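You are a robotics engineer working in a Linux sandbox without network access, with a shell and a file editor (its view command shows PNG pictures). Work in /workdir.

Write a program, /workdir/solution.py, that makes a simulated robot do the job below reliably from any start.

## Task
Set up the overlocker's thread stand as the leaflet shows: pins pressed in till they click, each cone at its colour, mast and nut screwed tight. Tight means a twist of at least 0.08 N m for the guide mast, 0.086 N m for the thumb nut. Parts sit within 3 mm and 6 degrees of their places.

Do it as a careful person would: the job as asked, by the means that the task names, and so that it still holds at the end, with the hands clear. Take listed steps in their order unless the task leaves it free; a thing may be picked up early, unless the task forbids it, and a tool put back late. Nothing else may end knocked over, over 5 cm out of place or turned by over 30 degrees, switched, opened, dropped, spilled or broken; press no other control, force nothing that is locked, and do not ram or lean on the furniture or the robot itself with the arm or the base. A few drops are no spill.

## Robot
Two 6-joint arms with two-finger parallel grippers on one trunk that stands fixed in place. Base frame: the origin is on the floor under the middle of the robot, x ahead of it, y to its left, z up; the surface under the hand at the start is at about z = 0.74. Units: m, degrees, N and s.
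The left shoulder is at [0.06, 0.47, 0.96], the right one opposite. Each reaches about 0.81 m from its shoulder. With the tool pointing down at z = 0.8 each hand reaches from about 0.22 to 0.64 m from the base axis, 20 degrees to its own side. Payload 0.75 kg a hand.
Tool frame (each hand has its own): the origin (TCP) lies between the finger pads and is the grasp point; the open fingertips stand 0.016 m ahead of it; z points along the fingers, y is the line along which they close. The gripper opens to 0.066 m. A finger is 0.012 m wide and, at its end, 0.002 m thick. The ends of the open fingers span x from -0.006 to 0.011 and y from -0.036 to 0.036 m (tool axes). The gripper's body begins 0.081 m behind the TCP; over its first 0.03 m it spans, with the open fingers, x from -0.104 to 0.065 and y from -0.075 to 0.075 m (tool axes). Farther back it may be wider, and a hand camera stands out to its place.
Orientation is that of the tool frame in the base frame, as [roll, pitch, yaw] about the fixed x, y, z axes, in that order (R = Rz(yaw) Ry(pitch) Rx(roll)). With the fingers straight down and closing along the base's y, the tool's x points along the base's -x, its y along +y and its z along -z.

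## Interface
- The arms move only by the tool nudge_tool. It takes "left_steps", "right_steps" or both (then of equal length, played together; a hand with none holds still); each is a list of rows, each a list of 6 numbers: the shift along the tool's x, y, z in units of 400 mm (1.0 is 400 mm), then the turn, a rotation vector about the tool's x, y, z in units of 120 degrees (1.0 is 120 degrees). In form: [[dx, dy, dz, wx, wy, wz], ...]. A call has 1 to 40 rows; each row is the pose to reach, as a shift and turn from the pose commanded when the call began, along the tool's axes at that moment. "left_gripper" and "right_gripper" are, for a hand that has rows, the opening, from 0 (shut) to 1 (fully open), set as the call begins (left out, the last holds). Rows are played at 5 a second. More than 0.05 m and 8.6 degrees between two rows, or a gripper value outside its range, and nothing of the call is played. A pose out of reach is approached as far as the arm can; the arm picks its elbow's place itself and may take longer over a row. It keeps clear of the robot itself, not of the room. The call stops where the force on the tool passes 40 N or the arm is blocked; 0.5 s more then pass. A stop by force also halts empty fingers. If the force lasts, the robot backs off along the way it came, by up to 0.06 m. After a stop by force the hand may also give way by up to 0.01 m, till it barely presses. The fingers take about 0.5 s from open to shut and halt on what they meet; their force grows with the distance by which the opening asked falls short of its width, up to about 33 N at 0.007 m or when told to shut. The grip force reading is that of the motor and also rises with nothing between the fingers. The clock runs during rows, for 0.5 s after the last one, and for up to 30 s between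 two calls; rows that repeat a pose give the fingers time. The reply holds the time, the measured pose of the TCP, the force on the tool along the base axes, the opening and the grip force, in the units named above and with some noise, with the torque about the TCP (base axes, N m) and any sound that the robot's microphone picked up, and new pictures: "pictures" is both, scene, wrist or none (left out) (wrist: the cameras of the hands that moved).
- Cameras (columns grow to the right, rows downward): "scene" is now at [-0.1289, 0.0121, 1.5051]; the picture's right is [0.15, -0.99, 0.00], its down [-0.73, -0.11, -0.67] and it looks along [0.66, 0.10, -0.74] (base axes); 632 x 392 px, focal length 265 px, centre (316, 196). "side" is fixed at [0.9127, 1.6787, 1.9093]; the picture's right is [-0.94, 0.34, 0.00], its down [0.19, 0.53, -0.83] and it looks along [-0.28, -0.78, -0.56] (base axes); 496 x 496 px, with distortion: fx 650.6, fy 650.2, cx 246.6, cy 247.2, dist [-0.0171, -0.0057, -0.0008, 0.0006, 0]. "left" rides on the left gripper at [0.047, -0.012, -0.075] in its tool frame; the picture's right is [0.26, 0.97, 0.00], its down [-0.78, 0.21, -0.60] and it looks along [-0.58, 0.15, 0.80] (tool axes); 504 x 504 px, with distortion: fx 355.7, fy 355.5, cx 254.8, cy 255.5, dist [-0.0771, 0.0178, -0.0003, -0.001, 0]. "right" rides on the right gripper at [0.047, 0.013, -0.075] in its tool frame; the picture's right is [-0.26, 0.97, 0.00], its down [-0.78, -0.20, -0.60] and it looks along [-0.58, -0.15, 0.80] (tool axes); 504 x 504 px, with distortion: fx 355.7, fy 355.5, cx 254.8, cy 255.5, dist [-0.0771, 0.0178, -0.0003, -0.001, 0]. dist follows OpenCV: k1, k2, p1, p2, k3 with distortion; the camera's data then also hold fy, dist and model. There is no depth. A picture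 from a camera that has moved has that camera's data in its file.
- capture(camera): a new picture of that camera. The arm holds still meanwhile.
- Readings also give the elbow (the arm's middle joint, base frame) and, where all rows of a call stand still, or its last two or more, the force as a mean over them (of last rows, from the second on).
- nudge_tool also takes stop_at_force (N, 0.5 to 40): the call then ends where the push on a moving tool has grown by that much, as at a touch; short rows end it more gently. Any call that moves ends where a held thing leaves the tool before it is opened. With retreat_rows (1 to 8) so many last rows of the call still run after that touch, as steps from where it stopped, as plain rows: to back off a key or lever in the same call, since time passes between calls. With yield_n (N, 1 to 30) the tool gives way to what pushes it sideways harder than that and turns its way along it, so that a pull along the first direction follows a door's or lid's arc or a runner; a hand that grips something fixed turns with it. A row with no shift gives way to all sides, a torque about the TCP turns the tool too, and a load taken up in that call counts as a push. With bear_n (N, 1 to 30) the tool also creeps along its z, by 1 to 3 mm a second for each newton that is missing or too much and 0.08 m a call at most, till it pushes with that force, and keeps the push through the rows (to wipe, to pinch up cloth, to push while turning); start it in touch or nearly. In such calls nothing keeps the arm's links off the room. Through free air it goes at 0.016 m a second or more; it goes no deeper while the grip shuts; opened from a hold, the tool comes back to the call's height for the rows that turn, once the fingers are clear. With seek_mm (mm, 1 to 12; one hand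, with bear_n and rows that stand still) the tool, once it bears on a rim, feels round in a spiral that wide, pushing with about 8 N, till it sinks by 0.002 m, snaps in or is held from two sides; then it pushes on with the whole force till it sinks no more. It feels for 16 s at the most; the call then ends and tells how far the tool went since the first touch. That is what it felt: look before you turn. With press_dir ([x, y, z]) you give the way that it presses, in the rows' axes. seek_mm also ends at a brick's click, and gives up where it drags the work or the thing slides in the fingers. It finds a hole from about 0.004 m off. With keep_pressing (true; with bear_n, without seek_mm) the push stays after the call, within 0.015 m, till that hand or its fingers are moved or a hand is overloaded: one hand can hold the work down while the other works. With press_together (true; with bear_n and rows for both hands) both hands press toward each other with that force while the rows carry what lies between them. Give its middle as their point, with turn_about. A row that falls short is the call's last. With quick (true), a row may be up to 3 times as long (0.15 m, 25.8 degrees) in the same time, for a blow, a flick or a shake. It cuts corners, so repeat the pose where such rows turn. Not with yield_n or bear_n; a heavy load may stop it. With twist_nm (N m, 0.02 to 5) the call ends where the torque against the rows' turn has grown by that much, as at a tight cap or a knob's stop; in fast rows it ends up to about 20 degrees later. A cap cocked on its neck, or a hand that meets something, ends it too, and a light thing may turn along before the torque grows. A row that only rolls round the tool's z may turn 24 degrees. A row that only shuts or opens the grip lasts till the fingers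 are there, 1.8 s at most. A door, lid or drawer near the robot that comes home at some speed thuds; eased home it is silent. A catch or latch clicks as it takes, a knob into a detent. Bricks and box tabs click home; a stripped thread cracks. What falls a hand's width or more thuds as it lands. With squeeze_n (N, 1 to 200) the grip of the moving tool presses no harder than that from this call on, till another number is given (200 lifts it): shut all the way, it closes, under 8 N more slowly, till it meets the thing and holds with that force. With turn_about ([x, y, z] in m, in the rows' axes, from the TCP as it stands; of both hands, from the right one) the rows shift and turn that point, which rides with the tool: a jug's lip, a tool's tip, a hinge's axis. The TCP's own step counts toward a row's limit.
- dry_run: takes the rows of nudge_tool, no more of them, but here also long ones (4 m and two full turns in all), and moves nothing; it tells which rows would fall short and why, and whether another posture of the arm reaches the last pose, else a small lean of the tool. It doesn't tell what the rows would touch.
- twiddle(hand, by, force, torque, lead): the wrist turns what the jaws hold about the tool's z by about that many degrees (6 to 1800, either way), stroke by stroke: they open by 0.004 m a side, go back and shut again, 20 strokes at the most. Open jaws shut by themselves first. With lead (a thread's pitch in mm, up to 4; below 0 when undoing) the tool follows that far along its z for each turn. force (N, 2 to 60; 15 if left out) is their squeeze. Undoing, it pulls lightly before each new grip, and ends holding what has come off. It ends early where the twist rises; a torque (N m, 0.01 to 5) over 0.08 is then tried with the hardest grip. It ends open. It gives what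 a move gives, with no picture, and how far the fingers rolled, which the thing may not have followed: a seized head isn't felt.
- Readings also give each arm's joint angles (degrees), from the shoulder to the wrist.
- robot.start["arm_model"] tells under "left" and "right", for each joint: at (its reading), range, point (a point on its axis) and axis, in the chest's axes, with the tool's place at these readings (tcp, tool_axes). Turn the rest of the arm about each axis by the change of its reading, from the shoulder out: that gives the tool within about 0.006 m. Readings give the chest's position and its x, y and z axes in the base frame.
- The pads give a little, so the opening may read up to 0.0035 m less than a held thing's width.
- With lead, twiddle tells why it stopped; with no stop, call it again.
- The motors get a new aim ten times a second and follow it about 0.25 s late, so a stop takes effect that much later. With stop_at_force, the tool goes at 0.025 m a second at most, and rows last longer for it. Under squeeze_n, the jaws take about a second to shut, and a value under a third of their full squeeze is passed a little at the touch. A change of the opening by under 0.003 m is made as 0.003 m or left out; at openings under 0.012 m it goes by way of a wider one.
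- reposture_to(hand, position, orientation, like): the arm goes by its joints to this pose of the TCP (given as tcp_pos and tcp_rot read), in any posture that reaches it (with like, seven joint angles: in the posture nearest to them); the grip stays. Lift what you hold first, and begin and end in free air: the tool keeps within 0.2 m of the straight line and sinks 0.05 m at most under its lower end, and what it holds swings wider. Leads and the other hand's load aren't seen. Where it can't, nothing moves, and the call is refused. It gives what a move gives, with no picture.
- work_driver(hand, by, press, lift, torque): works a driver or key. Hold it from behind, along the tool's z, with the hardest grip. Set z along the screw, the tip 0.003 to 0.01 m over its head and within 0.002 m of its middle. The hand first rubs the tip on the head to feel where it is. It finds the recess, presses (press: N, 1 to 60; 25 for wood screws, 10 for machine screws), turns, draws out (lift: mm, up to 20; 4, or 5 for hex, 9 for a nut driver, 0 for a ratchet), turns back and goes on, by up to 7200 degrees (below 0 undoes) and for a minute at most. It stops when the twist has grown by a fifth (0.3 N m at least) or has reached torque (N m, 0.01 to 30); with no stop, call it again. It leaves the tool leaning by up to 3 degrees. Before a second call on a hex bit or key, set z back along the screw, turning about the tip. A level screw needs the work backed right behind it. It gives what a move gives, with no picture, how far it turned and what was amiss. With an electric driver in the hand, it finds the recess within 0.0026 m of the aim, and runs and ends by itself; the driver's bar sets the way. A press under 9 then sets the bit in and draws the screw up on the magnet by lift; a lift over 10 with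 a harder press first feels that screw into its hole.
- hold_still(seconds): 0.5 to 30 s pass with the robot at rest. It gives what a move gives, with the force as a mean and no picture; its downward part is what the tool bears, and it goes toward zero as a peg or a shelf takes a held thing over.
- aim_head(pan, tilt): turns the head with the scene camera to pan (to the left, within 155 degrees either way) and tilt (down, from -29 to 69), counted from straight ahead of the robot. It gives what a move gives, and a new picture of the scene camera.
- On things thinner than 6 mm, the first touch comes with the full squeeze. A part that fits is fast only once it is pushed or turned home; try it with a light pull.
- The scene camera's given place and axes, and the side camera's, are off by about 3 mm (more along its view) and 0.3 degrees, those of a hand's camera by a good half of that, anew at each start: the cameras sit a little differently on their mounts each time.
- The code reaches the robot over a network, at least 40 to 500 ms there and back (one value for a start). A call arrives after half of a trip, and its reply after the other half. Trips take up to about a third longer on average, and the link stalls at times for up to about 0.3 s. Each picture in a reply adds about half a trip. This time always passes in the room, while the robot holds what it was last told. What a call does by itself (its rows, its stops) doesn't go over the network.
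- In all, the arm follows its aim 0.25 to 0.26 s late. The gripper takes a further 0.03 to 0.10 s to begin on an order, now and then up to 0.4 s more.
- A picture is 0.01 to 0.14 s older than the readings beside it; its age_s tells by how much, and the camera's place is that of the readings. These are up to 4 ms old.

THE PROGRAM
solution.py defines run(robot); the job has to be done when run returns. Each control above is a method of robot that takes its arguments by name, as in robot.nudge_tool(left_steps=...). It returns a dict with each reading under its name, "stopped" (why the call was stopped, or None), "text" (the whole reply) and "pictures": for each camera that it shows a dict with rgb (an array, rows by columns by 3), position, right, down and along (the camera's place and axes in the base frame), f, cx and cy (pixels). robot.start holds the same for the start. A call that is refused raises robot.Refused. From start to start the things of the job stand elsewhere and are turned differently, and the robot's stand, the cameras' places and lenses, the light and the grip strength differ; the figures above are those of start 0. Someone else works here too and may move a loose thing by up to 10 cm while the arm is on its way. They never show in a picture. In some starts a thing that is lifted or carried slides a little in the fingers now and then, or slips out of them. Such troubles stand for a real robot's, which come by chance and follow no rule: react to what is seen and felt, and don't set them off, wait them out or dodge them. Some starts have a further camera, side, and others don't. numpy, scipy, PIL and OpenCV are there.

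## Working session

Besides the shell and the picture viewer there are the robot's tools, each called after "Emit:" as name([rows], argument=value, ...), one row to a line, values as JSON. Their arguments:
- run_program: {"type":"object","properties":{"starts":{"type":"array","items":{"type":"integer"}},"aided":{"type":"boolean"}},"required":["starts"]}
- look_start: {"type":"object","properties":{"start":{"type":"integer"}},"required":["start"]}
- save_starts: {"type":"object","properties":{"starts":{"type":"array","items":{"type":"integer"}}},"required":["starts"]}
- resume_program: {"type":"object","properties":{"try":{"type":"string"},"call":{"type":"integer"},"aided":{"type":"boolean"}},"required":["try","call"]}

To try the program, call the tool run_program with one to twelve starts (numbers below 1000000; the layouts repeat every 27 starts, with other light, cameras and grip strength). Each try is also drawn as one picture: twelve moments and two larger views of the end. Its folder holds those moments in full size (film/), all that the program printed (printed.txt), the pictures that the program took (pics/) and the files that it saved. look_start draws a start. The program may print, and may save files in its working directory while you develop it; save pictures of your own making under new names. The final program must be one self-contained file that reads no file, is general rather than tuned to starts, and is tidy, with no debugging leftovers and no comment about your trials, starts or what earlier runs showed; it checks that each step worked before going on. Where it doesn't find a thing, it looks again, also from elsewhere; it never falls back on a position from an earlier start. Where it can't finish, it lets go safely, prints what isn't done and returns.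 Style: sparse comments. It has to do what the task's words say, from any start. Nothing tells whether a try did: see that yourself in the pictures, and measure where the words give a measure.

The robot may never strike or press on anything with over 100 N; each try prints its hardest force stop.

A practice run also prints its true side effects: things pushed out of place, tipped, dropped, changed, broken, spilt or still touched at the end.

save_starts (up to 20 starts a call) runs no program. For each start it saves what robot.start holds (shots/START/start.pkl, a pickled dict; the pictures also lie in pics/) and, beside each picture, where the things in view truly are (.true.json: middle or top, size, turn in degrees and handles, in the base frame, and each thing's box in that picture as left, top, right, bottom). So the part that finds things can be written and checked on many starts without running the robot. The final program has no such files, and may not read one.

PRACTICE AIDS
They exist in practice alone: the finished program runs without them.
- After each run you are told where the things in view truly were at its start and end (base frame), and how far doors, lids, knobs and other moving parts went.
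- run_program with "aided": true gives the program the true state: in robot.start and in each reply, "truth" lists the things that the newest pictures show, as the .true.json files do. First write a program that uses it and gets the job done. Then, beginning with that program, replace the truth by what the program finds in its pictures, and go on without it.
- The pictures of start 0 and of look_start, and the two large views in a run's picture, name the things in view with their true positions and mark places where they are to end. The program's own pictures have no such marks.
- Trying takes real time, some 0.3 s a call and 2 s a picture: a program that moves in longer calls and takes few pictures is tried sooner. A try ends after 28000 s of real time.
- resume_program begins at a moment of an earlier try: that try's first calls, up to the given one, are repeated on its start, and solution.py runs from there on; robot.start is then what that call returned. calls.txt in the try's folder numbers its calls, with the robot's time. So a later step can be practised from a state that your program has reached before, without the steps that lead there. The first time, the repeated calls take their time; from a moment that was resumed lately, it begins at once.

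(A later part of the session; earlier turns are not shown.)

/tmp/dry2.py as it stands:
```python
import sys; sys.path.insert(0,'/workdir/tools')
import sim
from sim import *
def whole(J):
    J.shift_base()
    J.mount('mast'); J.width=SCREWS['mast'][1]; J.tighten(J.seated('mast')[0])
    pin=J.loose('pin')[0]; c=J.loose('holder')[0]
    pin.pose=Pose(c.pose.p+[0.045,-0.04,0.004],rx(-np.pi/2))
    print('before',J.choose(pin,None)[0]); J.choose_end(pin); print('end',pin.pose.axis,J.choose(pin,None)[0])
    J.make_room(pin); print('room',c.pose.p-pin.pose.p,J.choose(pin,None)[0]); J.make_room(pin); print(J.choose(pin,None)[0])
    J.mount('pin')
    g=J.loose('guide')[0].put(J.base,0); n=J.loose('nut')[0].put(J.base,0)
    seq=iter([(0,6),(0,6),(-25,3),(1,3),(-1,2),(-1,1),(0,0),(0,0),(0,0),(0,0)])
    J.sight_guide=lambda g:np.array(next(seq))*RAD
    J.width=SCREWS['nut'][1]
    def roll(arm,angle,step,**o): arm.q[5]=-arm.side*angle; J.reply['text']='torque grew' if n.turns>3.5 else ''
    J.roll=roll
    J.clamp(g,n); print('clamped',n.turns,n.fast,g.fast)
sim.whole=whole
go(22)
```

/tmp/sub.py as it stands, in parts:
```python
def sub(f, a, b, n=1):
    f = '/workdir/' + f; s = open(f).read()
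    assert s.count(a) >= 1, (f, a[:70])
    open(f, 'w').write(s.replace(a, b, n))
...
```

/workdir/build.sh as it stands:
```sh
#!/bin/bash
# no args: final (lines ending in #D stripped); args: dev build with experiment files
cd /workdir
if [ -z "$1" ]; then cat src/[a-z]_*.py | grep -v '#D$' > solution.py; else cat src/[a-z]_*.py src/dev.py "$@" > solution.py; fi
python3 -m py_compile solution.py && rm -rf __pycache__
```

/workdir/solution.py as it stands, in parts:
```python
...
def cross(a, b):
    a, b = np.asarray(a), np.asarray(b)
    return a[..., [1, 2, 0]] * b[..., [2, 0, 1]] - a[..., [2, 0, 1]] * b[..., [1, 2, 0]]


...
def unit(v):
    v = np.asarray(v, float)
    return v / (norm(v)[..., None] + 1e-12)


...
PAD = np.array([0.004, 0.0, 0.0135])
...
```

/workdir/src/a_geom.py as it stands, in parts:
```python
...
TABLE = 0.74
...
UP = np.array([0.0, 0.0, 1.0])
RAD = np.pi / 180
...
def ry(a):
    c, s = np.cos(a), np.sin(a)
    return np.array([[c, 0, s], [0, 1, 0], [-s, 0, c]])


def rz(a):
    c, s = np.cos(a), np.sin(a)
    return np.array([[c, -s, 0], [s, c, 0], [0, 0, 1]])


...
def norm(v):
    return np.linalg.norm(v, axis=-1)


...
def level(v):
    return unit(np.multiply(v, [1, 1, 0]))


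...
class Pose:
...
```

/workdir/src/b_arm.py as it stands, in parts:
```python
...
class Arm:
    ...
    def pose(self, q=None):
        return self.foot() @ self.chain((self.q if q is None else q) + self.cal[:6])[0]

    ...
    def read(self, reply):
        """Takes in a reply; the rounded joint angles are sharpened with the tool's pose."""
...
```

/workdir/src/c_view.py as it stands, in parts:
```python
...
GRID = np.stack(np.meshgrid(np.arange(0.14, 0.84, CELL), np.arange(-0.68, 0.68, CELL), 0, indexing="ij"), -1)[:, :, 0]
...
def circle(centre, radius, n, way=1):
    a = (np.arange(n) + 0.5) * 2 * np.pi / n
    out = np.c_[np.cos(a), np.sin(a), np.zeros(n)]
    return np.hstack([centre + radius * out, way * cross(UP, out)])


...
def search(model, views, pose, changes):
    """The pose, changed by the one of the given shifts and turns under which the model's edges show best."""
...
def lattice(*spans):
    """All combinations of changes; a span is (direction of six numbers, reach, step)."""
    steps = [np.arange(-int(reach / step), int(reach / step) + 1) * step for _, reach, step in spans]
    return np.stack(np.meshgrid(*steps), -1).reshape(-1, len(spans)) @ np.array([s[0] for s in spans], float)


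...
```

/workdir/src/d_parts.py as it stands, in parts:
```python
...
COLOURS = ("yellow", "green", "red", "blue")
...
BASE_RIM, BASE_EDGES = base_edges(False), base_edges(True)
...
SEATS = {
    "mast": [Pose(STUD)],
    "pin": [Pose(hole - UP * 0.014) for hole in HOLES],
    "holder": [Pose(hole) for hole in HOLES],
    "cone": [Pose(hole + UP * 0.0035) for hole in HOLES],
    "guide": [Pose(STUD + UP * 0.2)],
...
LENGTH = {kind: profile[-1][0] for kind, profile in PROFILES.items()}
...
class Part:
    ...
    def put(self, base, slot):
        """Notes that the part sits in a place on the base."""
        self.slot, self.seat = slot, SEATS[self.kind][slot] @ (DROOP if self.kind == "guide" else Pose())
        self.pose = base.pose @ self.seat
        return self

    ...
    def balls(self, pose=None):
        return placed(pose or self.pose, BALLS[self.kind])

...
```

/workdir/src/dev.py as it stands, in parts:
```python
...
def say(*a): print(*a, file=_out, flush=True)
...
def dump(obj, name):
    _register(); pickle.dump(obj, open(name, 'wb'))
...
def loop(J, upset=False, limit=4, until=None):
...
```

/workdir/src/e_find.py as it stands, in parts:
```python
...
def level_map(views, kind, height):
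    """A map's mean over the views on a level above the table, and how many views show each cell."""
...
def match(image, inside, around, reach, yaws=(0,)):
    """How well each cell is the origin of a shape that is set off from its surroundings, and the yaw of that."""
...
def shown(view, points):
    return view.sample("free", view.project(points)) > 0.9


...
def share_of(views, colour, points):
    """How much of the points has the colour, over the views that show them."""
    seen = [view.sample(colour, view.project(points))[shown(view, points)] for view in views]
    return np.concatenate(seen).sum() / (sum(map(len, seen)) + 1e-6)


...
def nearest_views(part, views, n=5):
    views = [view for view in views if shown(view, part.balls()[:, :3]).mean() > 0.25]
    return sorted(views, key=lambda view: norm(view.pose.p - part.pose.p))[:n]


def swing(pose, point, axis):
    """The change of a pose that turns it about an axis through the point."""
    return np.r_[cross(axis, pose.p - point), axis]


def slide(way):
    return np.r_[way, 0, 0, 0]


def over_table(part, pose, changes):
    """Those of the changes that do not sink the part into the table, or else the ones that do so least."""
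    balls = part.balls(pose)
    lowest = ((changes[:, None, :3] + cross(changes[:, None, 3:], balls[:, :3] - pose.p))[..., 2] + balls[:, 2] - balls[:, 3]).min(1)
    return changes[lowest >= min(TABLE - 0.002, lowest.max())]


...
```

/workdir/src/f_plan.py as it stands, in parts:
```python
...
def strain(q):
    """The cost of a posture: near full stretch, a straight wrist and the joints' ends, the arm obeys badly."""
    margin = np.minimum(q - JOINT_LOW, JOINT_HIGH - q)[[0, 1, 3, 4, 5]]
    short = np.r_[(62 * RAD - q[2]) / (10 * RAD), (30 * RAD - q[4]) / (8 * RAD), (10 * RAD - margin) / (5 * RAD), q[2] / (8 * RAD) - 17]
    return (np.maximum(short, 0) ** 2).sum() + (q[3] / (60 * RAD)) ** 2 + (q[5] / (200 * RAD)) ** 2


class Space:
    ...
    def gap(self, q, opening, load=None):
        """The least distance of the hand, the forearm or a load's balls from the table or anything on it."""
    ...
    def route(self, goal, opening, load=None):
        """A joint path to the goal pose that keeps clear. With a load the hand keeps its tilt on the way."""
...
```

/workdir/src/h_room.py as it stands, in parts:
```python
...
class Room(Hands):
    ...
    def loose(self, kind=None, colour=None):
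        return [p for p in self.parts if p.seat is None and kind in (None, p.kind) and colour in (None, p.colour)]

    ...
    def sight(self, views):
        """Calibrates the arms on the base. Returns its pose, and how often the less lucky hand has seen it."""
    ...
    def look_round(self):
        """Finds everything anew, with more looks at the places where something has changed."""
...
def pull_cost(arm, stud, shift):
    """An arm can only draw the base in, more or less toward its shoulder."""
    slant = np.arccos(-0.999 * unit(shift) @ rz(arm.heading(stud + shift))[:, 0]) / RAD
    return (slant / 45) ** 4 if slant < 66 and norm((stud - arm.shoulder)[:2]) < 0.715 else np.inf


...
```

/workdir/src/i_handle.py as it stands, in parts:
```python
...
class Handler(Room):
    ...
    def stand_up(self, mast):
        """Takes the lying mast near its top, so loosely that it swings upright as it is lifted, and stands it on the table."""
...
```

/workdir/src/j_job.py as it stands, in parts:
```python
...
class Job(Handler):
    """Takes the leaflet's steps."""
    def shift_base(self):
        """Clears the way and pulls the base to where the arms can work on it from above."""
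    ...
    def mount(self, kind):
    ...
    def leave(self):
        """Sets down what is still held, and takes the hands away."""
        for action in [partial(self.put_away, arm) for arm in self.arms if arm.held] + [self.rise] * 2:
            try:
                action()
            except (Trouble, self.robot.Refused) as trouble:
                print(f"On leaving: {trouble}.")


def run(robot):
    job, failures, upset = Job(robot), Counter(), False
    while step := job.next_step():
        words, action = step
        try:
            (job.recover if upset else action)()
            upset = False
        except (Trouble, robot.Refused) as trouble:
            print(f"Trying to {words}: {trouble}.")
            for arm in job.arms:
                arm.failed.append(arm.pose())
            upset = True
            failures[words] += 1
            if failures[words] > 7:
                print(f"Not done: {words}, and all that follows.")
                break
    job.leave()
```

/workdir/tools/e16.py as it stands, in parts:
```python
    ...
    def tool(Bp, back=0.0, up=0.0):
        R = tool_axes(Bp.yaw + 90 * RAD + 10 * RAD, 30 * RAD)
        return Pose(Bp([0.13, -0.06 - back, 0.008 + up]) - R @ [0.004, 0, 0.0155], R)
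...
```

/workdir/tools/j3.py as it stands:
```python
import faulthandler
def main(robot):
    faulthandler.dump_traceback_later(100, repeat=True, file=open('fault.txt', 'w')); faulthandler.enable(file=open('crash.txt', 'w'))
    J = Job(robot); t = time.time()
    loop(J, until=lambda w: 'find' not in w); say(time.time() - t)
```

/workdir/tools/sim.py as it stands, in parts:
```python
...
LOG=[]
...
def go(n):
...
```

```bash
cd /workdir && cat src/e_find.py
```

```text
# ---------------------------------------------------------------- finding

X, Y, Z, ROLL, PITCH, YAW = np.eye(6)
ON_TABLE = np.array([0.01, 0.01, 0.001, 0.003, 0.003, 0.1])
RACK_FLOOR, RACK_TOP = 0.006, 0.028


def level_map(views, kind, height):
    """A map's mean over the views on a level above the table, and how many views show each cell."""
    total = count = 0
    for view in views:
        pixels = view.project(GRID + UP * (TABLE + height))
        free = view.sample("free", pixels) * np.minimum(1, 0.6 / norm(GRID + UP * TABLE - view.pose.p)) ** 2
        total, count = total + view.sample(kind, pixels) * free, count + free
    return (total / (count + 0.3)).astype(np.float32), count


def peaks(score, n, apart):
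    score, found = score.copy(), []
    for _ in range(n):
        i = np.unravel_index(np.argmax(score), score.shape)
        found.append((score[i], GRID[i]))
        score[norm(GRID - GRID[i]) < apart] = -np.inf
    return found


def match(image, inside, around, reach, yaws=(0,)):
    """How well each cell is the origin of a shape that is set off from its surroundings, and the yaw of that."""
    cells = np.stack(np.meshgrid(*[np.arange(-int(reach / CELL), int(reach / CELL) + 1) * CELL] * 2, 0, indexing="ij"), -1)[:, :, 0]
    scores = []
    for yaw in yaws:
        x, y, _ = np.moveaxis(cells @ rz(yaw), -1, 0)
        a, b = inside(x, y), around(x, y)
        scores.append(cv2.filter2D(image, -1, (a / a.sum() - b / b.sum()).astype(np.float32), borderType=cv2.BORDER_CONSTANT))
    return np.max(scores, 0), np.array(yaws)[np.argmax(scores, 0)]


def cell_of(point):
    return tuple(np.clip(np.round((np.array(point) - GRID[0, 0])[..., :2] / CELL).astype(int), 0, np.array(GRID.shape[:2]) - 1).T)


def shown(view, points):
    return view.sample("free", view.project(points)) > 0.9


def hidden(eye, points, balls):
    """Which of the points the balls hide from the eye."""
    ways, to = unit(points - eye), balls[:, :3] - eye
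    along = ways @ to.T
    off = (to ** 2).sum(1) - along ** 2
    return ((off < (balls[:, 3] + 0.002) ** 2) & (along > 0) & (along < norm(points - eye)[:, None] - 0.008)).any(1)


def share_of(views, colour, points):
    """How much of the points has the colour, over the views that show them."""
    seen = [view.sample(colour, view.project(points))[shown(view, points)] for view in views]
    return np.concatenate(seen).sum() / (sum(map(len, seen)) + 1e-6)


def fit_base_freely(view, guess):
    """The base's pose in all six directions, as an uncalibrated camera sees it."""
    spread = np.r_[[0.03] * 3, [0.06] * 3]
    rough = Fit(base_rim, [view], guess, spread, (20, 12, 8))
    return Fit(base_model, [view], rough.pose, spread, (8, 5, 3, 2.5))


def base_guesses(views):
    def out(x, y):
        return np.maximum(abs(x) - 0.15, abs(y) - 0.06)
    score, yaws = match(level_map(views, "plastic", BASE_TOP)[0], lambda x, y: out(x, y) < -0.005,
                        lambda x, y: abs(out(x, y) - 0.015) < 0.01, 0.19, np.arange(0, 180, 6) * RAD)
    return [flat(*p[:2], yaws[cell_of(p)] + half) for s, p in peaks(score, 2, 0.1) if s > 0.2 for half in (0, np.pi)]


def sight_base(view, guess=None):
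    """A good fit of the bare base in one view, or None."""
    for pose in [guess] if guess else base_guesses([view]):
        if shown(view, pose(BASE_EDGES[:, :3])).mean() > 0.5:
            fit = fit_base_freely(view, pose)
            labels = [share_of([view], c, fit.pose([hole - Y[:3] * 0.038])) for c, hole in zip(COLOURS, HOLES)]
            if fit.count > 110 and fit.share > 0.8 and sum(labels) > 1.5:
                return fit
    return None


def calibrate(arms, sightings, base):
    """Fits both arms' errors and the base's pose to sightings (view, base in the camera, information)."""
    prior = 1 / np.r_[CAL_SPREAD, CAL_SPREAD, 0.05, 0.05, 0.3] ** 2
    floor = np.diag(np.r_[[0.0002] * 3, [0.04 * RAD] * 3] ** 2)
    for round_ in range(8):
        H, g = np.diag(prior), -prior * np.r_[arms[0].cal, arms[1].cal, 0, 0, 0]
        for view, relative, info in sightings:
            view.update()
            seen = view.pose @ relative
            Jc = view.arm.camera_jacobian(view.q)
            Jc[:3] += cross(Jc[3:].T, seen.p - view.pose.p).T
            J = np.zeros((6, len(prior)))
            k = 18 * arms.index(view.arm)
            J[:, k:k + 18] = Jc
            J[[0, 1, 5], [36, 37, 38]] = -1
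            miss = seen.to(base)
            W = np.linalg.inv((0.3 ** 2 * np.linalg.inv(info + np.eye(6)) + floor) * max(1, norm(relative.p) / 0.5) ** 4)
            W /= 1 + (miss @ W @ miss / 24 if round_ > 2 else 0)
            H += J.T @ W @ J
            g += J.T @ W @ miss
        d = np.linalg.solve(H, g)
        arms[0].cal, arms[1].cal = arms[0].cal + d[:18], arms[1].cal + d[18:36]
        base = base.moved(np.r_[d[36:38], 0], UP * d[38])
    return base


def nearest_views(part, views, n=5):
    views = [view for view in views if shown(view, part.balls()[:, :3]).mean() > 0.25]
    return sorted(views, key=lambda view: norm(view.pose.p - part.pose.p))[:n]


def swing(pose, point, axis):
    """The change of a pose that turns it about an axis through the point."""
    return np.r_[cross(axis, pose.p - point), axis]


def slide(way):
    return np.r_[way, 0, 0, 0]


def over_table(part, pose, changes):
    """Those of the changes that do not sink the part into the table, or else the ones that do so least."""
    balls = part.balls(pose)
    lowest = ((changes[:, None, :3] + cross(changes[:, None, 3:], balls[:, :3] - pose.p))[..., 2] + balls[:, 2] - balls[:, 3]).min(1)
    return changes[lowest >= min(TABLE - 0.002, lowest.max())]


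def locate(part, views, reach):
    """Fits a loose part, starting from where it was thought to be."""
    if not (views := nearest_views(part, views)):
        return None
    step = max(reach / 12, norm(views[0].pose.p - part.pose.p) / 250)
    close, spread, pose = [(X, 2 * step, step), (Y, 2 * step, step)], ON_TABLE, part.pose
    model = part.above(RACK_TOP - RACK_FLOOR + 0.002) if part.kind in RODS and not part.fallen else part.model
    pose = search(model, views, pose, lattice((X, reach, step), (Y, reach, step)))[0]
    if part.kind == "guide":
        pose = search(model, views, pose, lattice(*close, (Z, 0.014, 0.0035), (YAW, 0.06, 0.02)))[0]
        return Fit(model, views, pose, np.array([0.01, 0.01, 0.01, 0.15, 0.1, 0.1]), (6, 4, 2.5))
    if part.fallen:
        middle, across = pose(UP * LENGTH[part.kind] / 2), unit(cross(UP, pose.axis))
        angle = 2 * step / max(LENGTH[part.kind], 0.05)
        turns = [(swing(pose, middle, axis), 3 * angle, angle) for axis in (across, cross(across, pose.axis))]
        pose = search(model, views, pose, over_table(part, pose, lattice(*turns, (slide(across), 2 * step, step), (Z, 2 * step, step))))[0]
        pose = search(model, views, pose, lattice((slide(pose.axis), 0.02, 0.001)))[0]
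        return Fit(model, views, pose, np.r_[[0.002] * 3, [0.05] * 3], (3, 2.5))
    if part.kind in RODS:
        lean = step / LENGTH[part.kind]
        pose = search(model, views, pose, lattice((ROLL + Y * 0.02, 6 * lean, lean), (PITCH - X * 0.02, 6 * lean, lean), *close))[0]
        spread = np.array([0.003, 0.003, 0.001, 0.04, 0.04, 0.1])
    return Fit(model, views, pose, spread, (3, 2.5))


def rod_map(views, radius, heights):
    """Where an upright rod's two sides show."""
    total = count = 0
    cells = GRID.astype(np.float32)
    for view in views:
        side = unit(cross(cells - view.pose.p, UP)) * radius
        for height in heights:
            points = cells + UP * (TABLE + height)
            pixels = view.project(points)
            t, wide = unit(view.project(points + UP * 0.002) - pixels), view.project(points + side) - pixels
            across = np.stack([t[..., 1] ** 2 - t[..., 0] ** 2, -2 * t[..., 0] * t[..., 1]], -1)
            weight = view.sample("free", pixels) * np.minimum(1, 0.5 / norm(points - view.pose.p)) ** 2
            total = total + weight * np.minimum(*[(view.sample("grain", pixels + k * wide) * across).sum(-1) for k in (1, -1)])
            count = count + weight
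    return total / (count + len(heights))


def candidates(views, kind, colour, n):
    """The likeliest places of a kind of part, as (score, pose)."""
    if kind == "guide":
        def out(x, y):
            return np.minimum(np.maximum(abs(x) - 0.125, abs(y - BAR) - 0.008), np.maximum(abs(x) - 0.008, abs(y + 0.02) - 0.032))
        score, yaws = match(level_map(views, "plastic", 0.018)[0], lambda x, y: out(x, y) < 0,
                            lambda x, y: abs(out(x, y) - 0.016) < 0.008, 0.17, np.arange(0, 360, 5) * RAD)
        return [(s, flat(*p[:2], yaws[cell_of(p)], TABLE + 0.006)) for s, p in peaks(score, n, 0.04)]
    if kind in ("pin", "mast"):
        score = rod_map(views, 0.004, (0.04, 0.06, 0.08)) if kind == "pin" else rod_map(views, 0.0062, (0.08, 0.13, 0.18))
        return [(s, flat(*p[:2])) for s, p in peaks(score, n, 0.024)]
    return [(s, flat(*p[:2])) for s, p in blobs(views, kind, colour, 0, n)]


def blobs(views, kind, colour, floor, n):
    """Round patches of a part's colour over a floor, as (score, point)."""
    height, inner, outer = {"cone": (0.05, 0.022, 0.045), "holder": (0.012, 0.02, 0.04), "nut": (0.012, 0.012, 0.024)}[kind]
    score, _ = match(level_map(views, colour or kind, floor + height)[0], lambda x, y: np.hypot(x, y) < inner,
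                     lambda x, y: abs(np.hypot(x, y) - outer) < 0.005, outer + 0.006)
    return peaks(score, n, 2 * inner)


def strays(views, kind, colour, open_):
    """The likeliest poses of a part that has fallen somewhere on the open cells, as (score, pose)."""
    half, radius = LENGTH[kind] / 2, {"pin": 0.004, "mast": 0.007, "cone": 0.024}.get(kind, 0.012)
    if kind in ("holder", "nut"):
        ways = [(yaw, lean) for lean in (0, 15, 30, 90, 108, 180) for yaw in range(0, 360, 20 if lean % 180 else 360)]
        spots = [(s, p, 0, floor) for floor in (0.004, BASE_TOP) for s, p in blobs(views, kind, colour, floor, 8) if open_[cell_of(p)]]
    else:
        ways, spots = list(product((0, 180), np.array([84, 90, 96]) + 5 * (kind == "cone"))), []
        for floor in 0.002, 0.012:
            score, yaws = match(level_map(views, colour or "steel", floor + radius)[0], lambda x, y: (abs(x) < half) & (abs(y) <= radius),
                                lambda x, y: (abs(x) < half) & (abs(abs(y) - radius - 0.012) < 0.004), half + 0.02, np.arange(0, 180, 3) * RAD)
            spots += [(s, p, yaws[cell_of(p)], floor) for s, p in peaks(score * open_, 4, half)]
    found = []
    for score, point, heading, floor in sorted(spots, key=first)[-1 if colour else -4:]:
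        middle = point + UP * (TABLE + floor + radius)
        poses = [Pose(middle, rz(heading + yaw * RAD) @ ry(lean * RAD)) @ Pose(-UP * half) for yaw, lean in ways]
        near = nearest_views(part := Part(kind, poses[0]), views, 4)
        shifts = lattice((X, 0.009, 0.003), (Y, 0.009, 0.003), (Z, 0.009, 0.003))
        tried = [search(part.model, near, pose, over_table(part, pose, shifts)) for pose in poses if near]
        found += [(score, pose) for pose, _ in sorted(tried, key=lambda t: -t[1])[:3]]
    return found
```

```bash
cd /workdir && cat runs/0{47,54,56,58,60}_*/out.txt | grep "^TROUBLE" | sed 's/.* : //; s/ @.*//; s/red \|green \|blue \|yellow //' | sort | uniq -c | sort -rn | head -24; sed -n 1,28p tools/simlie.py
```

```text
     10 the holder is not where it was
      7 the cone has slipped out of the fingers
      6 the pin has not stayed in its place
      5 the guide is askew
      5 no pin can be taken to its place
      4 there is no free spot for the holder
      4 the pin is not in its hole
      4 no holder can be taken to its place
      3 the pin won't go into its place
      3 the pin has slipped out of the fingers
      3 the pin has not clicked
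      3 the cone is not where it was
      3 the base is not where it was
      3 something is in the fingers' way
      3 a pin is not to be seen
      2 the place of the cone is not where it was
      2 the pin is not where it was
      2 the pin is not in the fingers
      2 the pin has jammed
      2 the nut is not where it was
      2 the mast won't go into its place
      2 the holder has swung in the fingers
      2 the holder has slipped out of the fingers
      2 the holder can't be brought to its place
"""dry runs with a lying part: simlie.py layouts.."""
import sys; sys.path.insert(0,'/workdir/tools')
import sim
from sim import *
from copy import deepcopy
def lay(J,p,rng):
    for _ in range(500):
        c=p.pose.p*[1,1,0]+np.r_[rng.normal(0,0.05,2),0]; h=rng.uniform(0,2*np.pi)
        lean,z={'cone':(96,0.0245),'pin':(90,0.004),'mast':(90,0.011),'holder':(108,0.022)}[p.kind]
        P=Pose(c+UP*(TABLE+z),rz(h)@ry(lean*RAD))@Pose(-UP*LENGTH[p.kind]/2)
        b=p.balls(P); o=J.balls(p)
        if (norm(b[:,None,:3]-o[:,:3])-b[:,3:]-o[:,3]).min()>0.003 and 0.22<c[0]<0.66: p.pose=P; return True
def trial(J,kind,rng):
    K=deepcopy(J); p=K.loose(kind)[0]
    for q in K.loose(kind):
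        if q is not p:
            if kind=='cone': q.put(K.base,COLOURS.index(q.colour))
            else: K.parts.remove(q)
    if kind in('pin','holder'):
        for s in list(rng.permutation(4))[:3]: K.parts.append(Part(kind,Pose()).put(K.base,int(s)))
    if not lay(K,p,rng): return '-'
    LOG.clear(); t=time.time()
    try:
        if kind=='mast': K.stand_up(p)
        K.mount(kind); r='ok'
    except Trouble as e: r='!!'+str(e)[:22]+'@'+traceback.extract_tb(e.__traceback__)[2].name
    d=min(norm((p.pose.p-a.shoulder)[:2]) for a in K.arms)
    return r+''.join(f'({l[1][0]}{min(l[3]):.0f})' if l[0]=='fetch' else f'(A{l[2]:.0f})' if l[0]=='aside' else f'{l[1]}{l[2]}' if l[0]=='pick' else '' for l in LOG)+(' d%.2f'%d if r!='ok' else '')+' %.0fs'%(time.time()-t)
```

```bash
cd /workdir && cat > tools/simlie2.py <<'E'
"""dry runs with a lying part and retries: K=pin simlie2.py layouts.."""
import sys; sys.path.insert(0,'/workdir/tools')
import sim
from sim import *
from copy import deepcopy
def lay(J,p,rng):
    for _ in range(500):
        c=(p.pose.p+rng.uniform()**1.5*(J.base.pose.p-p.pose.p))*[1,1,0]+np.r_[rng.normal(0,0.06,2),0]; h=rng.uniform(0,2*np.pi)
        lean,z={'cone':(96,0.0245),'pin':(90,0.004),'mast':(90,0.011),'holder':(108,0.022)}[p.kind]
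        P=Pose(c+UP*(TABLE+z),rz(h)@ry(lean*RAD))@Pose(-UP*LENGTH[p.kind]/2)
        b=p.balls(P); o=J.balls(p)
        if (norm(b[:,None,:3]-o[:,:3])-b[:,3:]-o[:,3]).min()>0.001 and 0.2<c[0]<0.7: p.pose=P; return True
def trial(J,kind,rng):
    K=deepcopy(J); p=K.loose(kind)[0]
    for q in K.loose(kind):
        if q is not p:
            if kind=='cone': q.put(K.base,COLOURS.index(q.colour))
            else: K.parts.remove(q)
    if kind in('pin','holder'):
        for s in list(rng.permutation(4))[:3]: K.parts.append(Part(kind,Pose()).put(K.base,int(s)))
    if not lay(K,p,rng): return '-'
    LOG.clear(); t=time.time(); K0=deepcopy(K); b=p.balls(); mid=p.middle; ax=p.pose.axis
    for n in range(4):
        try:
            if kind=='mast' and p.lying: K.stand_up(p)
            K.mount(kind); r='ok%d'%n; break
        except Trouble as e:
            r='!!'+str(e)[:18]
            if any(a.held for a in K.arms) or sum(l[0]=='aside' for l in LOG)<=n: break
    if r[0]=='!':
        arm=min(K.arms,key=lambda a:norm(mid-a.shoulder)); gap=lambda o:(norm(b[:,None,:3]-o[:,:3])-b[:,3:]-o[:,3]).min()*1e3
        r+=' d%.2f ang%.0f base%.0f fix%.0f'%(norm((mid-arm.shoulder)[:2]),np.arccos(abs(ax@level(mid-arm.shoulder)))/RAD,gap(K.base.balls()),gap(K.fixed))
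        pickle.dump((K0.base,K0.parts,K0.fixed),open('/tmp/lie_%s_%d_%d.pkl'%(kind,sim.N,rng.integers(1000)),'wb')) if 0 else 0
    return r
def whole(J):
    rng=np.random.default_rng(int(J.base.pose.p[0]*1e4)); J.shift_base()
    for kind in('mast','pin','holder','cone'):
        if kind in KINDS: print('  ',kind,' | '.join(trial(J,kind,rng) for _ in range(3)),flush=True)
        for s in range(len(SEATS[kind])):
            J.loose(kind,COLOURS[s] if kind=='cone' else None)[0].put(J.base,s) if kind!='cone' else None
    LOG.clear()
sim.whole=whole; KINDS=os.environ.get('K','cone').split()
for n in sys.argv[1:]: sim.go(int(n))
E
export OMP_NUM_THREADS=1 OPENBLAS_NUM_THREADS=1
(K="mast pin" timeout 570 python3 tools/simlie2.py 0 2 4 6 8 10 12 > /tmp/l1.txt 2>&1 &  K="mast pin" timeout 570 python3 tools/simlie2.py 1 3 5 7 9 11 13 > /tmp/l2.txt 2>&1; wait); cat /tmp/l1.txt /tmp/l2.txt | grep "^  " | sort -s -k1,1 | cut -c1-200
```

```text
   mast ok0 | ok0 | ok0
   mast !!the fallen mast ca d0.71 ang49 base51 fix18 | ok0 | ok0
   mast ok0 | ok0 | ok0
   mast ok0 | ok0 | ok0
   mast ok0 | ok0 | ok0
   mast ok0 | !!the fallen mast ca d0.60 ang20 base2 fix27 | !!the fallen mast ca d0.63 ang70 base11 fix56
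   mast !!the fallen mast ca d0.53 ang9 base45 fix14 | ok0 | ok0
   mast ok0 | ok0 | ok0
   mast !!the fallen mast ca d0.72 ang77 base12 fix16 | !!the fallen mast ca d0.65 ang46 base5 fix4 | ok0
   mast ok0 | ok0 | ok0
   mast ok0 | ok0 | ok0
   mast ok0 | ok0 | ok0
   mast ok0 | ok0 | ok0
   mast ok0 | ok0 | ok0
   pin ok0 | ok0 | ok0
   pin ok0 | ok0 | ok0
   pin ok0 | ok0 | ok0
   pin ok0 | ok0 | ok0
   pin ok1 | ok0 | ok0
   pin ok0 | ok0 | ok0
   pin ok0 | !!no pin can be take d0.49 ang89 base42 fix52 | !!no pin can be take d0.65 ang45 base290 fix9
   pin ok0 | ok0 | ok0
   pin ok0 | ok0 | ok0
   pin ok0 | ok0 | ok0
   pin ok0 | !!no pin can be take d0.44 ang65 base30 fix110 | ok0
   pin ok0 | ok0 | ok0
   pin ok0 | ok0 | ok0
   pin ok0 | ok0 | !!no pin can be take d0.49 ang70 base187 fix8
```

```bash
cd /workdir && awk 'length>135{print FILENAME":"FNR": "$0}' src/[a-z]_*.py | grep -v '#D$' | cut -c1-190; grep -n "#" solution.py | grep -v -- "-----" | cut -c1-170
```

```text
src/c_view.py:39:         cv2.polylines(cv2.fillConvexPoly(free, outline, 0), [outline], True, 0, int(2 * margin * self.K[0, 0] / norm(points[0] - self.pose.p)) + 1)
src/d_parts.py:54:     "mast": [(0, 0.011), (0.036, 0.011), (0.036, 0.0062), (0.195, 0.0062), (0.195, 0.0105), (0.2, 0.0105), (0.2, 0.0028), (0.224, 0.0028)],
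src/d_parts.py:113:     rings = [circle(UP * h, np.interp(h - 0.003, z, r) - 0.003, 12)[:, :3] for h in np.linspace(0.004, z[-1] - 0.003, int(z[-1] / 0.012) + 2)]
src/d_parts.py:155:         return not self.colour or share_of(nearest_views(self, views), self.colour, self.pose(np.outer([0.02, 0.035, 0.05], UP))) > 0.25
src/e_find.py:148:         pose = search(model, views, pose, over_table(part, pose, lattice(*turns, (slide(across), 2 * step, step), (Z, 2 * step, step))))[0]
src/e_find.py:206:             score, yaws = match(level_map(views, colour or "steel", floor + radius)[0], lambda x, y: (abs(x) < half) & (abs(y) <= radius),
src/e_find.py:207:                                 lambda x, y: (abs(x) < half) & (abs(abs(y) - radius - 0.012) < 0.004), half + 0.02, np.arange(0, 180, 3) * RAD)
src/f_plan.py:36:     short = np.r_[(62 * RAD - q[2]) / (10 * RAD), (30 * RAD - q[4]) / (8 * RAD), (10 * RAD - margin) / (5 * RAD), q[2] / (8 * RAD) - 17]
src/f_plan.py:141:                         cost = 0.3 * strain(q) + 3 * (far - 1) + ((np.arcsin(-sight[2]) - pitch) / (20 * RAD)) ** 2 + 0.5 * np.abs(q - arm.q).max()
src/h_room.py:6: KIT = [("mast", None, 1), ("pin", None, 4), ("holder", None, 4), *[("cone", c, 1) for c in COLOURS], ("guide", None, 1), ("nut", None, 1)]
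src/h_room.py:78:             paths = {arm: self.space(arm, alone=len(postures) == 2).route(arm.pose(q), arm.opening) for arm, q in zip(postures, joints)}
src/h_room.py:91:             x, y, heading, tilt, distance, roll = self.rng.uniform([-0.03, -0.03, -0.7, -0.2, 0.3, -1.6], [0.03, 0.03, 0.7, 0.95, 0.55, 1.6])
src/h_room.py:205:             near = sorted(views, key=lambda view: -shown(view, self.base.pose(BASE_RIM[:, :3])).mean() + norm(view.pose.p - self.base.pose.p))[:4]
src/h_room.py:229:             point = max(places or [self.base.pose.p], key=lambda p: min([norm(p - part.pose.p) for part in self.loose() if not part.fallen] + [1]))
src/h_room.py:285:         beyond = cv2.morphologyEx((~table & (GRID[..., 0] > 0.5) & (abs(GRID[..., 1]) < 0.55)).astype(np.uint8), cv2.MORPH_OPEN, np.ones((9, 9)))
src/i_handle.py:157:         changes = lattice((about, 8 * step, step), (slide(unit(cross(pivot, UP))), 0.003, 0.001), (Z, 0.008, 0.002), (slide(pivot), 0.002, 0.001))
src/i_handle.py:167:             found = [search(part.model, views, guess, lattice((swing(guess, tool(PAD), pivot), 2 * RAD, step), (slide(guess.axis), 0.024, 0.003),
src/i_handle.py:347:                 cost = pull_cost(arm, start, shift * share) + (tilt / 35) ** 2 - 3 * (tool.R[:, 1] @ unit(shift)) ** 2 + 15 - 12 * share
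13:# A point of the upper front edge of the robot's platform, which runs along y.
135:# Corners of a finger, with y counted from its tip; then the hand's body as boxes.
142:# Each joint's sag, its lag after a move and its dead band: a fixed part, and a part per metre of the hand's lever.
146:# Within its dead band a joint still creeps toward its command, with this time constant.
148:# Calibration of an arm: joint offsets, then shift and turn of the camera, then of the arm's foot.
617:# The round parts: height and radius along the side, and the rims that show.
653:# Until the nut clamps it, the guide hangs on the mast with its bar a little down.
1107:# For each kind: height of the grip, opening before, squeeze, best tilt, lift off its place and way down to its seat.
1962:# Height of the grip, width there, opening, squeeze and twist for screwing. The mast must be the tighter one.
1964:# After so many turns a part should be tight, so the fingers may be slipping and grip harder.
1966:# How much the guide's droop lessens while the nut comes down on it by one turn.
1968:# How far the guide is set ahead, since the tightening nut takes it along.
```

```bash
cd /workdir && cat > /tmp/ed2.py <<'E'
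import sys; sys.path.insert(0,'tools')
from sub import *
sub('src/c_view.py','''        cv2.polylines(cv2.fillConvexPoly(free, outline, 0), [outline], True, 0, int(2 * margin * self.K[0, 0] / norm(points[0] - self.pose.p)) + 1)
''','''        width = int(2 * margin * self.K[0, 0] / norm(points[0] - self.pose.p)) + 1
        cv2.polylines(cv2.fillConvexPoly(free, outline, 0), [outline], True, 0, width)
''')
sub('src/d_parts.py','(0.195, 0.0105), (0.2, 0.0105), (0.2, 0.0028), (0.224, 0.0028)],','(0.195, 0.0105), (0.2, 0.0105),\n             (0.2, 0.0028), (0.224, 0.0028)],')
sub('src/d_parts.py','''    rings = [circle(UP * h, np.interp(h - 0.003, z, r) - 0.003, 12)[:, :3] for h in np.linspace(0.004, z[-1] - 0.003, int(z[-1] / 0.012) + 2)]
''','''    heights = np.linspace(0.004, z[-1] - 0.003, int(z[-1] / 0.012) + 2)
    rings = [circle(UP * h, np.interp(h - 0.003, z, r) - 0.003, 12)[:, :3] for h in heights]
''')
sub('src/d_parts.py','''        return not self.colour or share_of(nearest_views(self, views), self.colour, self.pose(np.outer([0.02, 0.035, 0.05], UP))) > 0.25
''','''        points = self.pose(np.outer([0.02, 0.035, 0.05], UP))
        return not self.colour or share_of(nearest_views(self, views), self.colour, points) > 0.25
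''')
sub('src/e_find.py','''        pose = search(model, views, pose, over_table(part, pose, lattice(*turns, (slide(across), 2 * step, step), (Z, 2 * step, step))))[0]
''','''        changes = lattice(*turns, (slide(across), 2 * step, step), (Z, 2 * step, step))
        pose = search(model, views, pose, over_table(part, pose, changes))[0]
''')
sub('src/e_find.py','''            score, yaws = match(level_map(views, colour or "steel", floor + radius)[0], lambda x, y: (abs(x) < half) & (abs(y) <= radius),
                                lambda x, y: (abs(x) < half) & (abs(abs(y) - radius - 0.012) < 0.004), half + 0.02, np.arange(0, 180, 3) * RAD)
''','''            score, yaws = match(level_map(views, colour or "steel", floor + radius)[0],
                                lambda x, y: (abs(x) < half) & (abs(y) <= radius),
                                lambda x, y: (abs(x) < half) & (abs(abs(y) - radius - 0.012) < 0.004),
                                half + 0.02, np.arange(0, 180, 3) * RAD)
''')
sub('src/f_plan.py','''(30 * RAD - q[4]) / (8 * RAD), (10 * RAD - margin)''','''(30 * RAD - q[4]) / (8 * RAD),
                  (10 * RAD - margin)''')
sub('src/f_plan.py','''                        cost = 0.3 * strain(q) + 3 * (far - 1) + ((np.arcsin(-sight[2]) - pitch) / (20 * RAD)) ** 2 + 0.5 * np.abs(q - arm.q).max()
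''','''                        cost = 0.3 * strain(q) + 3 * (far - 1) + ((np.arcsin(-sight[2]) - pitch) / (20 * RAD)) ** 2
                        cost += 0.5 * np.abs(q - arm.q).max()
''')
H='src/h_room.py'
sub(H,'''for c in COLOURS], ("guide", None, 1), ("nut", None, 1)]''','''for c in COLOURS],
       ("guide", None, 1), ("nut", None, 1)]''')
sub(H,'''.route(arm.pose(q), arm.opening) for arm, q in zip(postures, joints)}''','''.route(arm.pose(q), arm.opening)
                     for arm, q in zip(postures, joints)}''')
sub(H,'''self.rng.uniform([-0.03, -0.03, -0.7, -0.2, 0.3, -1.6], [0.03''','''self.rng.uniform([-0.03, -0.03, -0.7, -0.2, 0.3, -1.6],
                                                                   [0.03''')
sub(H,'''            near = sorted(views, key=lambda view: -shown(view, self.base.pose(BASE_RIM[:, :3])).mean() + norm(view.pose.p - self.base.pose.p))[:4]
''','''            rim = self.base.pose(BASE_RIM[:, :3])
            near = sorted(views, key=lambda view: norm(view.pose.p - self.base.pose.p) - shown(view, rim).mean())[:4]
''')
sub(H,'''            point = max(places or [self.base.pose.p], key=lambda p: min([norm(p - part.pose.p) for part in self.loose() if not part.fallen] + [1]))
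''','''            upright = [part.pose.p for part in self.loose() if not part.fallen]
            point = max(places or [self.base.pose.p], key=lambda place: min([norm(place - p) for p in upright] + [1]))
''')
sub(H,'''        beyond = cv2.morphologyEx((~table & (GRID[..., 0] > 0.5) & (abs(GRID[..., 1]) < 0.55)).astype(np.uint8), cv2.MORPH_OPEN, np.ones((9, 9)))
''','''        beyond = ~table & (GRID[..., 0] > 0.5) & (abs(GRID[..., 1]) < 0.55)
        beyond = cv2.morphologyEx(beyond.astype(np.uint8), cv2.MORPH_OPEN, np.ones((9, 9)))
''')
I='src/i_handle.py'
sub(I,'''(slide(unit(cross(pivot, UP))), 0.003, 0.001), (Z, 0.008''','''(slide(unit(cross(pivot, UP))), 0.003, 0.001),
                          (Z, 0.008''')
sub(I,'''lattice((swing(guess, tool(PAD), pivot), 2 * RAD, step), (slide(guess.axis), 0.024, 0.003),
''','''lattice((swing(guess, tool(PAD), pivot), 2 * RAD, step),
                                                              (slide(guess.axis), 0.024, 0.003),
''')
sub(I,'''                cost = pull_cost(arm, start, shift * share) + (tilt / 35) ** 2 - 3 * (tool.R[:, 1] @ unit(shift)) ** 2 + 15 - 12 * share
''','''                along = tool.R[:, 1] @ unit(shift)
                cost = pull_cost(arm, start, shift * share) + (tilt / 35) ** 2 - 3 * along ** 2 + 15 - 12 * share
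''')
J='src/j_job.py'
sub(J,'except (Trouble, self.robot.Refused) as trouble:','except (Trouble, ValueError, self.robot.Refused) as trouble:')
sub(J,'except (Trouble, robot.Refused) as trouble:','except (Trouble, ValueError, robot.Refused) as trouble:')
E
python3 /tmp/ed2.py && ./build.sh && python3 tools/unused.py && python3 /tmp/dry2.py | tail -2 && grep -n "note(\|keep(\|dump(\|truth\|open(" solution.py; sed -n '/^def run/,$p' solution.py; cp -r src bak/src_061; cp solution.py bak/final_061.py
```

```text
unused run
attrs never read set()
locals base_rim {'eye'}
locals base_model {'eye'}
longest line 135 lines >140: 0
inf
22 0.58/0.50 An3r25 D1r10cm m1l35/90/90 Ah0l15 Ah0l15 p1l25/98  !! there is no clear way @clamp/screw/go_home/move/route 29s
def run(robot):
    job, failures, upset = Job(robot), Counter(), False
    while step := job.next_step():
        words, action = step
        try:
            (job.recover if upset else action)()
            upset = False
        except (Trouble, ValueError, robot.Refused) as trouble:
            print(f"Trying to {words}: {trouble}.")
            for arm in job.arms:
                arm.failed.append(arm.pose())
            upset = True
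            failures[words] += 1
            if failures[words] > 7:
                print(f"Not done: {words}, and all that follows.")
                break
    job.leave()
```

```bash
cd /workdir && grep -n "rng\|random" tools/rooms.py | head -5; sed -i "s/    g=J.loose('guide')\[0\].put/    J.rise(); g=J.loose('guide')[0].put/" /tmp/dry2.py; (python3 /tmp/dry2.py | tail -2 & python3 /tmp/dry2.py | tail -2; wait); ./build.sh tools/j3.py
```

```text
12:    r=Job(R_); r.real=False; cols=list(COLOURS); np.random.default_rng(s).shuffle(cols)
clamped 4.383333333333334 True True
22 0.58/0.50 An3r25 D1r10cm m1l35/90/90 Ah0l15 Ah0l15 p1l25/98 S1r1 S1r1   26s
clamped 4.383333333333334 True True
22 0.58/0.50 An3r25 D1r10cm m1l35/90/90 Ah0l15 Ah0l15 p1l25/98 S1r1 S1r1   26s
```

```bash
cd /workdir && cat bak/src_060/[a-z]_*.py | grep -v '#D$' > /tmp/a.py; python3 - <<'E'
import ast,difflib
a=ast.unparse(ast.parse(open('/tmp/a.py').read())).split('\n'); b=ast.unparse(ast.parse(open('/workdir/bak/final_061.py').read())).split('\n')
for l in difflib.unified_diff(a,b,n=0,lineterm=''):
    if not l.startswith('@@'): print(l[0],l[1:].strip()[:170])
E
head -12 tools/off.py; sed -n 8,22p tools/rooms.py | cut -c1-200
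```

```text
- --
+ ++
- cv2.polylines(cv2.fillConvexPoly(free, outline, 0), [outline], True, 0, int(2 * margin * self.K[0, 0] / norm(points[0] - self.pose.p)) + 1)
+ width = int(2 * margin * self.K[0, 0] / norm(points[0] - self.pose.p)) + 1
+ cv2.polylines(cv2.fillConvexPoly(free, outline, 0), [outline], True, 0, width)
- rings = [circle(UP * h, np.interp(h - 0.003, z, r) - 0.003, 12)[:, :3] for h in np.linspace(0.004, z[-1] - 0.003, int(z[-1] / 0.012) + 2)]
+ heights = np.linspace(0.004, z[-1] - 0.003, int(z[-1] / 0.012) + 2)
+ rings = [circle(UP * h, np.interp(h - 0.003, z, r) - 0.003, 12)[:, :3] for h in heights]
- return not self.colour or share_of(nearest_views(self, views), self.colour, self.pose(np.outer([0.02, 0.035, 0.05], UP))) > 0.25
+ points = self.pose(np.outer([0.02, 0.035, 0.05], UP))
+ return not self.colour or share_of(nearest_views(self, views), self.colour, points) > 0.25
- pose = search(model, views, pose, over_table(part, pose, lattice(*turns, (slide(across), 2 * step, step), (Z, 2 * step, step))))[0]
+ changes = lattice(*turns, (slide(across), 2 * step, step), (Z, 2 * step, step))
+ pose = search(model, views, pose, over_table(part, pose, changes))[0]
- cost = 0.3 * strain(q) + 3 * (far - 1) + ((np.arcsin(-sight[2]) - pitch) / (20 * RAD)) ** 2 + 0.5 * np.abs(q - arm.q).max()
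+ cost = 0.3 * strain(q) + 3 * (far - 1) + ((np.arcsin(-sight[2]) - pitch) / (20 * RAD)) ** 2
+ cost += 0.5 * np.abs(q - arm.q).max()
- near = sorted(views, key=lambda view: -shown(view, self.base.pose(BASE_RIM[:, :3])).mean() + norm(view.pose.p - self.base.pose.p))[:4]
+ rim = self.base.pose(BASE_RIM[:, :3])
+ near = sorted(views, key=lambda view: norm(view.pose.p - self.base.pose.p) - shown(view, rim).mean())[:4]
- point = max(places or [self.base.pose.p], key=lambda p: min([norm(p - part.pose.p) for part in self.loose() if not part.fallen] + [1]))
+ upright = [part.pose.p for part in self.loose() if not part.fallen]
+ point = max(places or [self.base.pose.p], key=lambda place: min([norm(place - p) for p in upright] + [1]))
- beyond = cv2.morphologyEx((~table & (GRID[..., 0] > 0.5) & (abs(GRID[..., 1]) < 0.55)).astype(np.uint8), cv2.MORPH_OPEN, np.ones((9, 9)))
+ beyond = ~table & (GRID[..., 0] > 0.5) & (abs(GRID[..., 1]) < 0.55)
+ beyond = cv2.morphologyEx(beyond.astype(np.uint8), cv2.MORPH_OPEN, np.ones((9, 9)))
- cost = pull_cost(arm, start, shift * share) + (tilt / 35) ** 2 - 3 * (tool.R[:, 1] @ unit(shift)) ** 2 + 15 - 12 * share
+ along = tool.R[:, 1] @ unit(shift)
+ cost = pull_cost(arm, start, shift * share) + (tilt / 35) ** 2 - 3 * along ** 2 + 15 - 12 * share
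- except (Trouble, self.robot.Refused) as trouble:
+ except (Trouble, ValueError, self.robot.Refused) as trouble:
- except (Trouble, robot.Refused) as trouble:
+ except (Trouble, ValueError, robot.Refused) as trouble:
"""offline: from off import * gives the program's names"""
import glob,os,sys,pickle
sys.path.insert(0,'/workdir/tools')
os.makedirs('/tmp/off',exist_ok=True); _c=os.getcwd(); os.chdir('/tmp/off')
for _f in sorted(glob.glob('/workdir/src/[a-z]_*.py'))+['/workdir/src/dev.py']:
    exec(compile(open(_f).read(),_f,'exec'))
os.chdir(_c); _out=sys.stdout
from mont import mont
from tab import truth
def use(*fs):
    for f in fs: exec(compile(open(f).read(),f,'exec'),globals())
    return globals()
        r=load(fs[-1] if fs else f'/tmp/room{s}.pkl'); r.__class__=Job
        for a in r.arms: a.q=HOME.copy()
        r.real=True; return r
    class R_: start=pickle.load(open(f'/workdir/shots/{s}/start.pkl','rb'))
    r=Job(R_); r.real=False; cols=list(COLOURS); np.random.default_rng(s).shuffle(cols)
    for a in r.arms: a.q=HOME.copy()
    r.clear=(GRID[...,0]>0.18)&(GRID[...,0]<0.68); fixed=[]
    for t in truth(s):
        k=KIND[t['name']]; P=flat(*t['centre'][:2],t['yaw']*RAD,t['foot_top_z'][0])
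        if k=='base': r.base=Part(k,P); continue
        if k=='guide': P=P@Pose((0,0.027,t['centre'][2]-0.006-P.p[2]))
        p=Part(k,P,cols.pop() if k=='cone' else None); r.parts.append(p)
        if k in('pin','mast'):
            r.clear&=norm((GRID-P.p)[...,:2])>0.038; fixed.append(np.c_[circle(P.p*[1,1,0]+UP*(TABLE+.014),.022,8)[:,:3],np.full(8,.014)])
        if k=='guide':
```

```bash
cd /workdir && cat > tools/j4.py <<'E'
def main(robot):
    J = Job(robot); loop(J, until=lambda w: 'put' in w); J.look_round(); say('SMOKE OK', len(J.parts))
E
./build.sh tools/j4.py
```

```text
(no output)
```

Emit:
run_program(starts=[83], aided=true)

```text
start 83: the program ran to its end; ended at 254 s after 95 calls; force stops 0; side effects: none; picture: runs/061_start83/film.png
truly, at the start (base frame, m): stand base middle [0.546, 0.117, 0.756], turned 1.0 degrees; cone holder middle [0.309, 0.183, 0.757], turned -66.0 degrees; overlock cone middle [0.557, -0.254, 0.792], turned -2.0 degrees; cone holder middle [0.302, 0.294, 0.757], turned -120.0 degrees; overlock cone middle [0.452, -0.088, 0.792], turned -154.0 degrees; cone holder middle [0.317, 0.048, 0.757], turned -85.0 degrees; overlock cone middle [0.404, -0.199, 0.792], turned -122.0 degrees; cone holder middle [0.359, -0.068, 0.757], turned -152.0 degrees; overlock cone middle [0.574, -0.112, 0.792], turned 113.0 degrees; thread guide middle [0.43, 0.435, 0.758], turned -79.0 degrees; spool pin middle [0.629, 0.417, 0.791], turned -81.0 degrees; spool pin middle [0.635, 0.378, 0.791], turned -81.0 degrees; spool pin middle [0.642, 0.339, 0.791], turned -81.0 degrees; spool pin middle [0.648, 0.299, 0.791], turned -81.0 degrees; guide mast middle [0.656, 0.252, 0.858], turned -81.0 degrees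; thumb nut middle [0.31, -0.205, 0.75], turned 143.0 degrees
truly, at the end (base frame, m): stand base middle [0.439, 0.102, 0.756], turned 17.0 degrees; cone holder middle [0.309, 0.183, 0.757], turned -66.0 degrees; overlock cone middle [0.557, -0.254, 0.792], turned -2.0 degrees; cone holder middle [0.302, 0.294, 0.757], turned -120.0 degrees; overlock cone middle [0.452, -0.088, 0.792], turned -154.0 degrees; cone holder middle [0.551, 0.605, 0.757], turned -12.0 degrees; overlock cone middle [0.404, -0.199, 0.792], turned -122.0 degrees; cone holder middle [0.359, -0.068, 0.757], turned -152.0 degrees; overlock cone middle [0.574, -0.112, 0.792], turned 113.0 degrees; thread guide middle [0.43, 0.435, 0.758], turned -79.0 degrees; spool pin middle [0.629, 0.417, 0.791], turned -81.0 degrees; spool pin middle [0.635, 0.378, 0.791], turned -81.0 degrees; spool pin middle [0.642, 0.339, 0.791], turned -81.0 degrees; spool pin middle [0.648, 0.299, 0.791], turned -81.0 degrees; guide mast middle [0.656, 0.252, 0.858], turned -81.0 degrees; thumb nut middle [0.31, -0.205, 0.75], turned 143.0 degrees
```

```bash
cd /workdir && tail -3 runs/061_start83/out.txt | cut -c1-200; ./build.sh && cmp solution.py bak/final_061.py && echo final-in-place
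```

```text
    kept 3
stock [('mast', [652.0, 249.0, 746.0], 0), ('pin', [632.0, 376.0, 747.0], 0), ('pin', [626.0, 416.0, 746.0], 1), ('pin', [644.0, 296.0, 746.0], 0), ('pin', [638.0, 336.0, 746.0], 0), ('holder', [305.0
SMOKE OK 15
final-in-place
```

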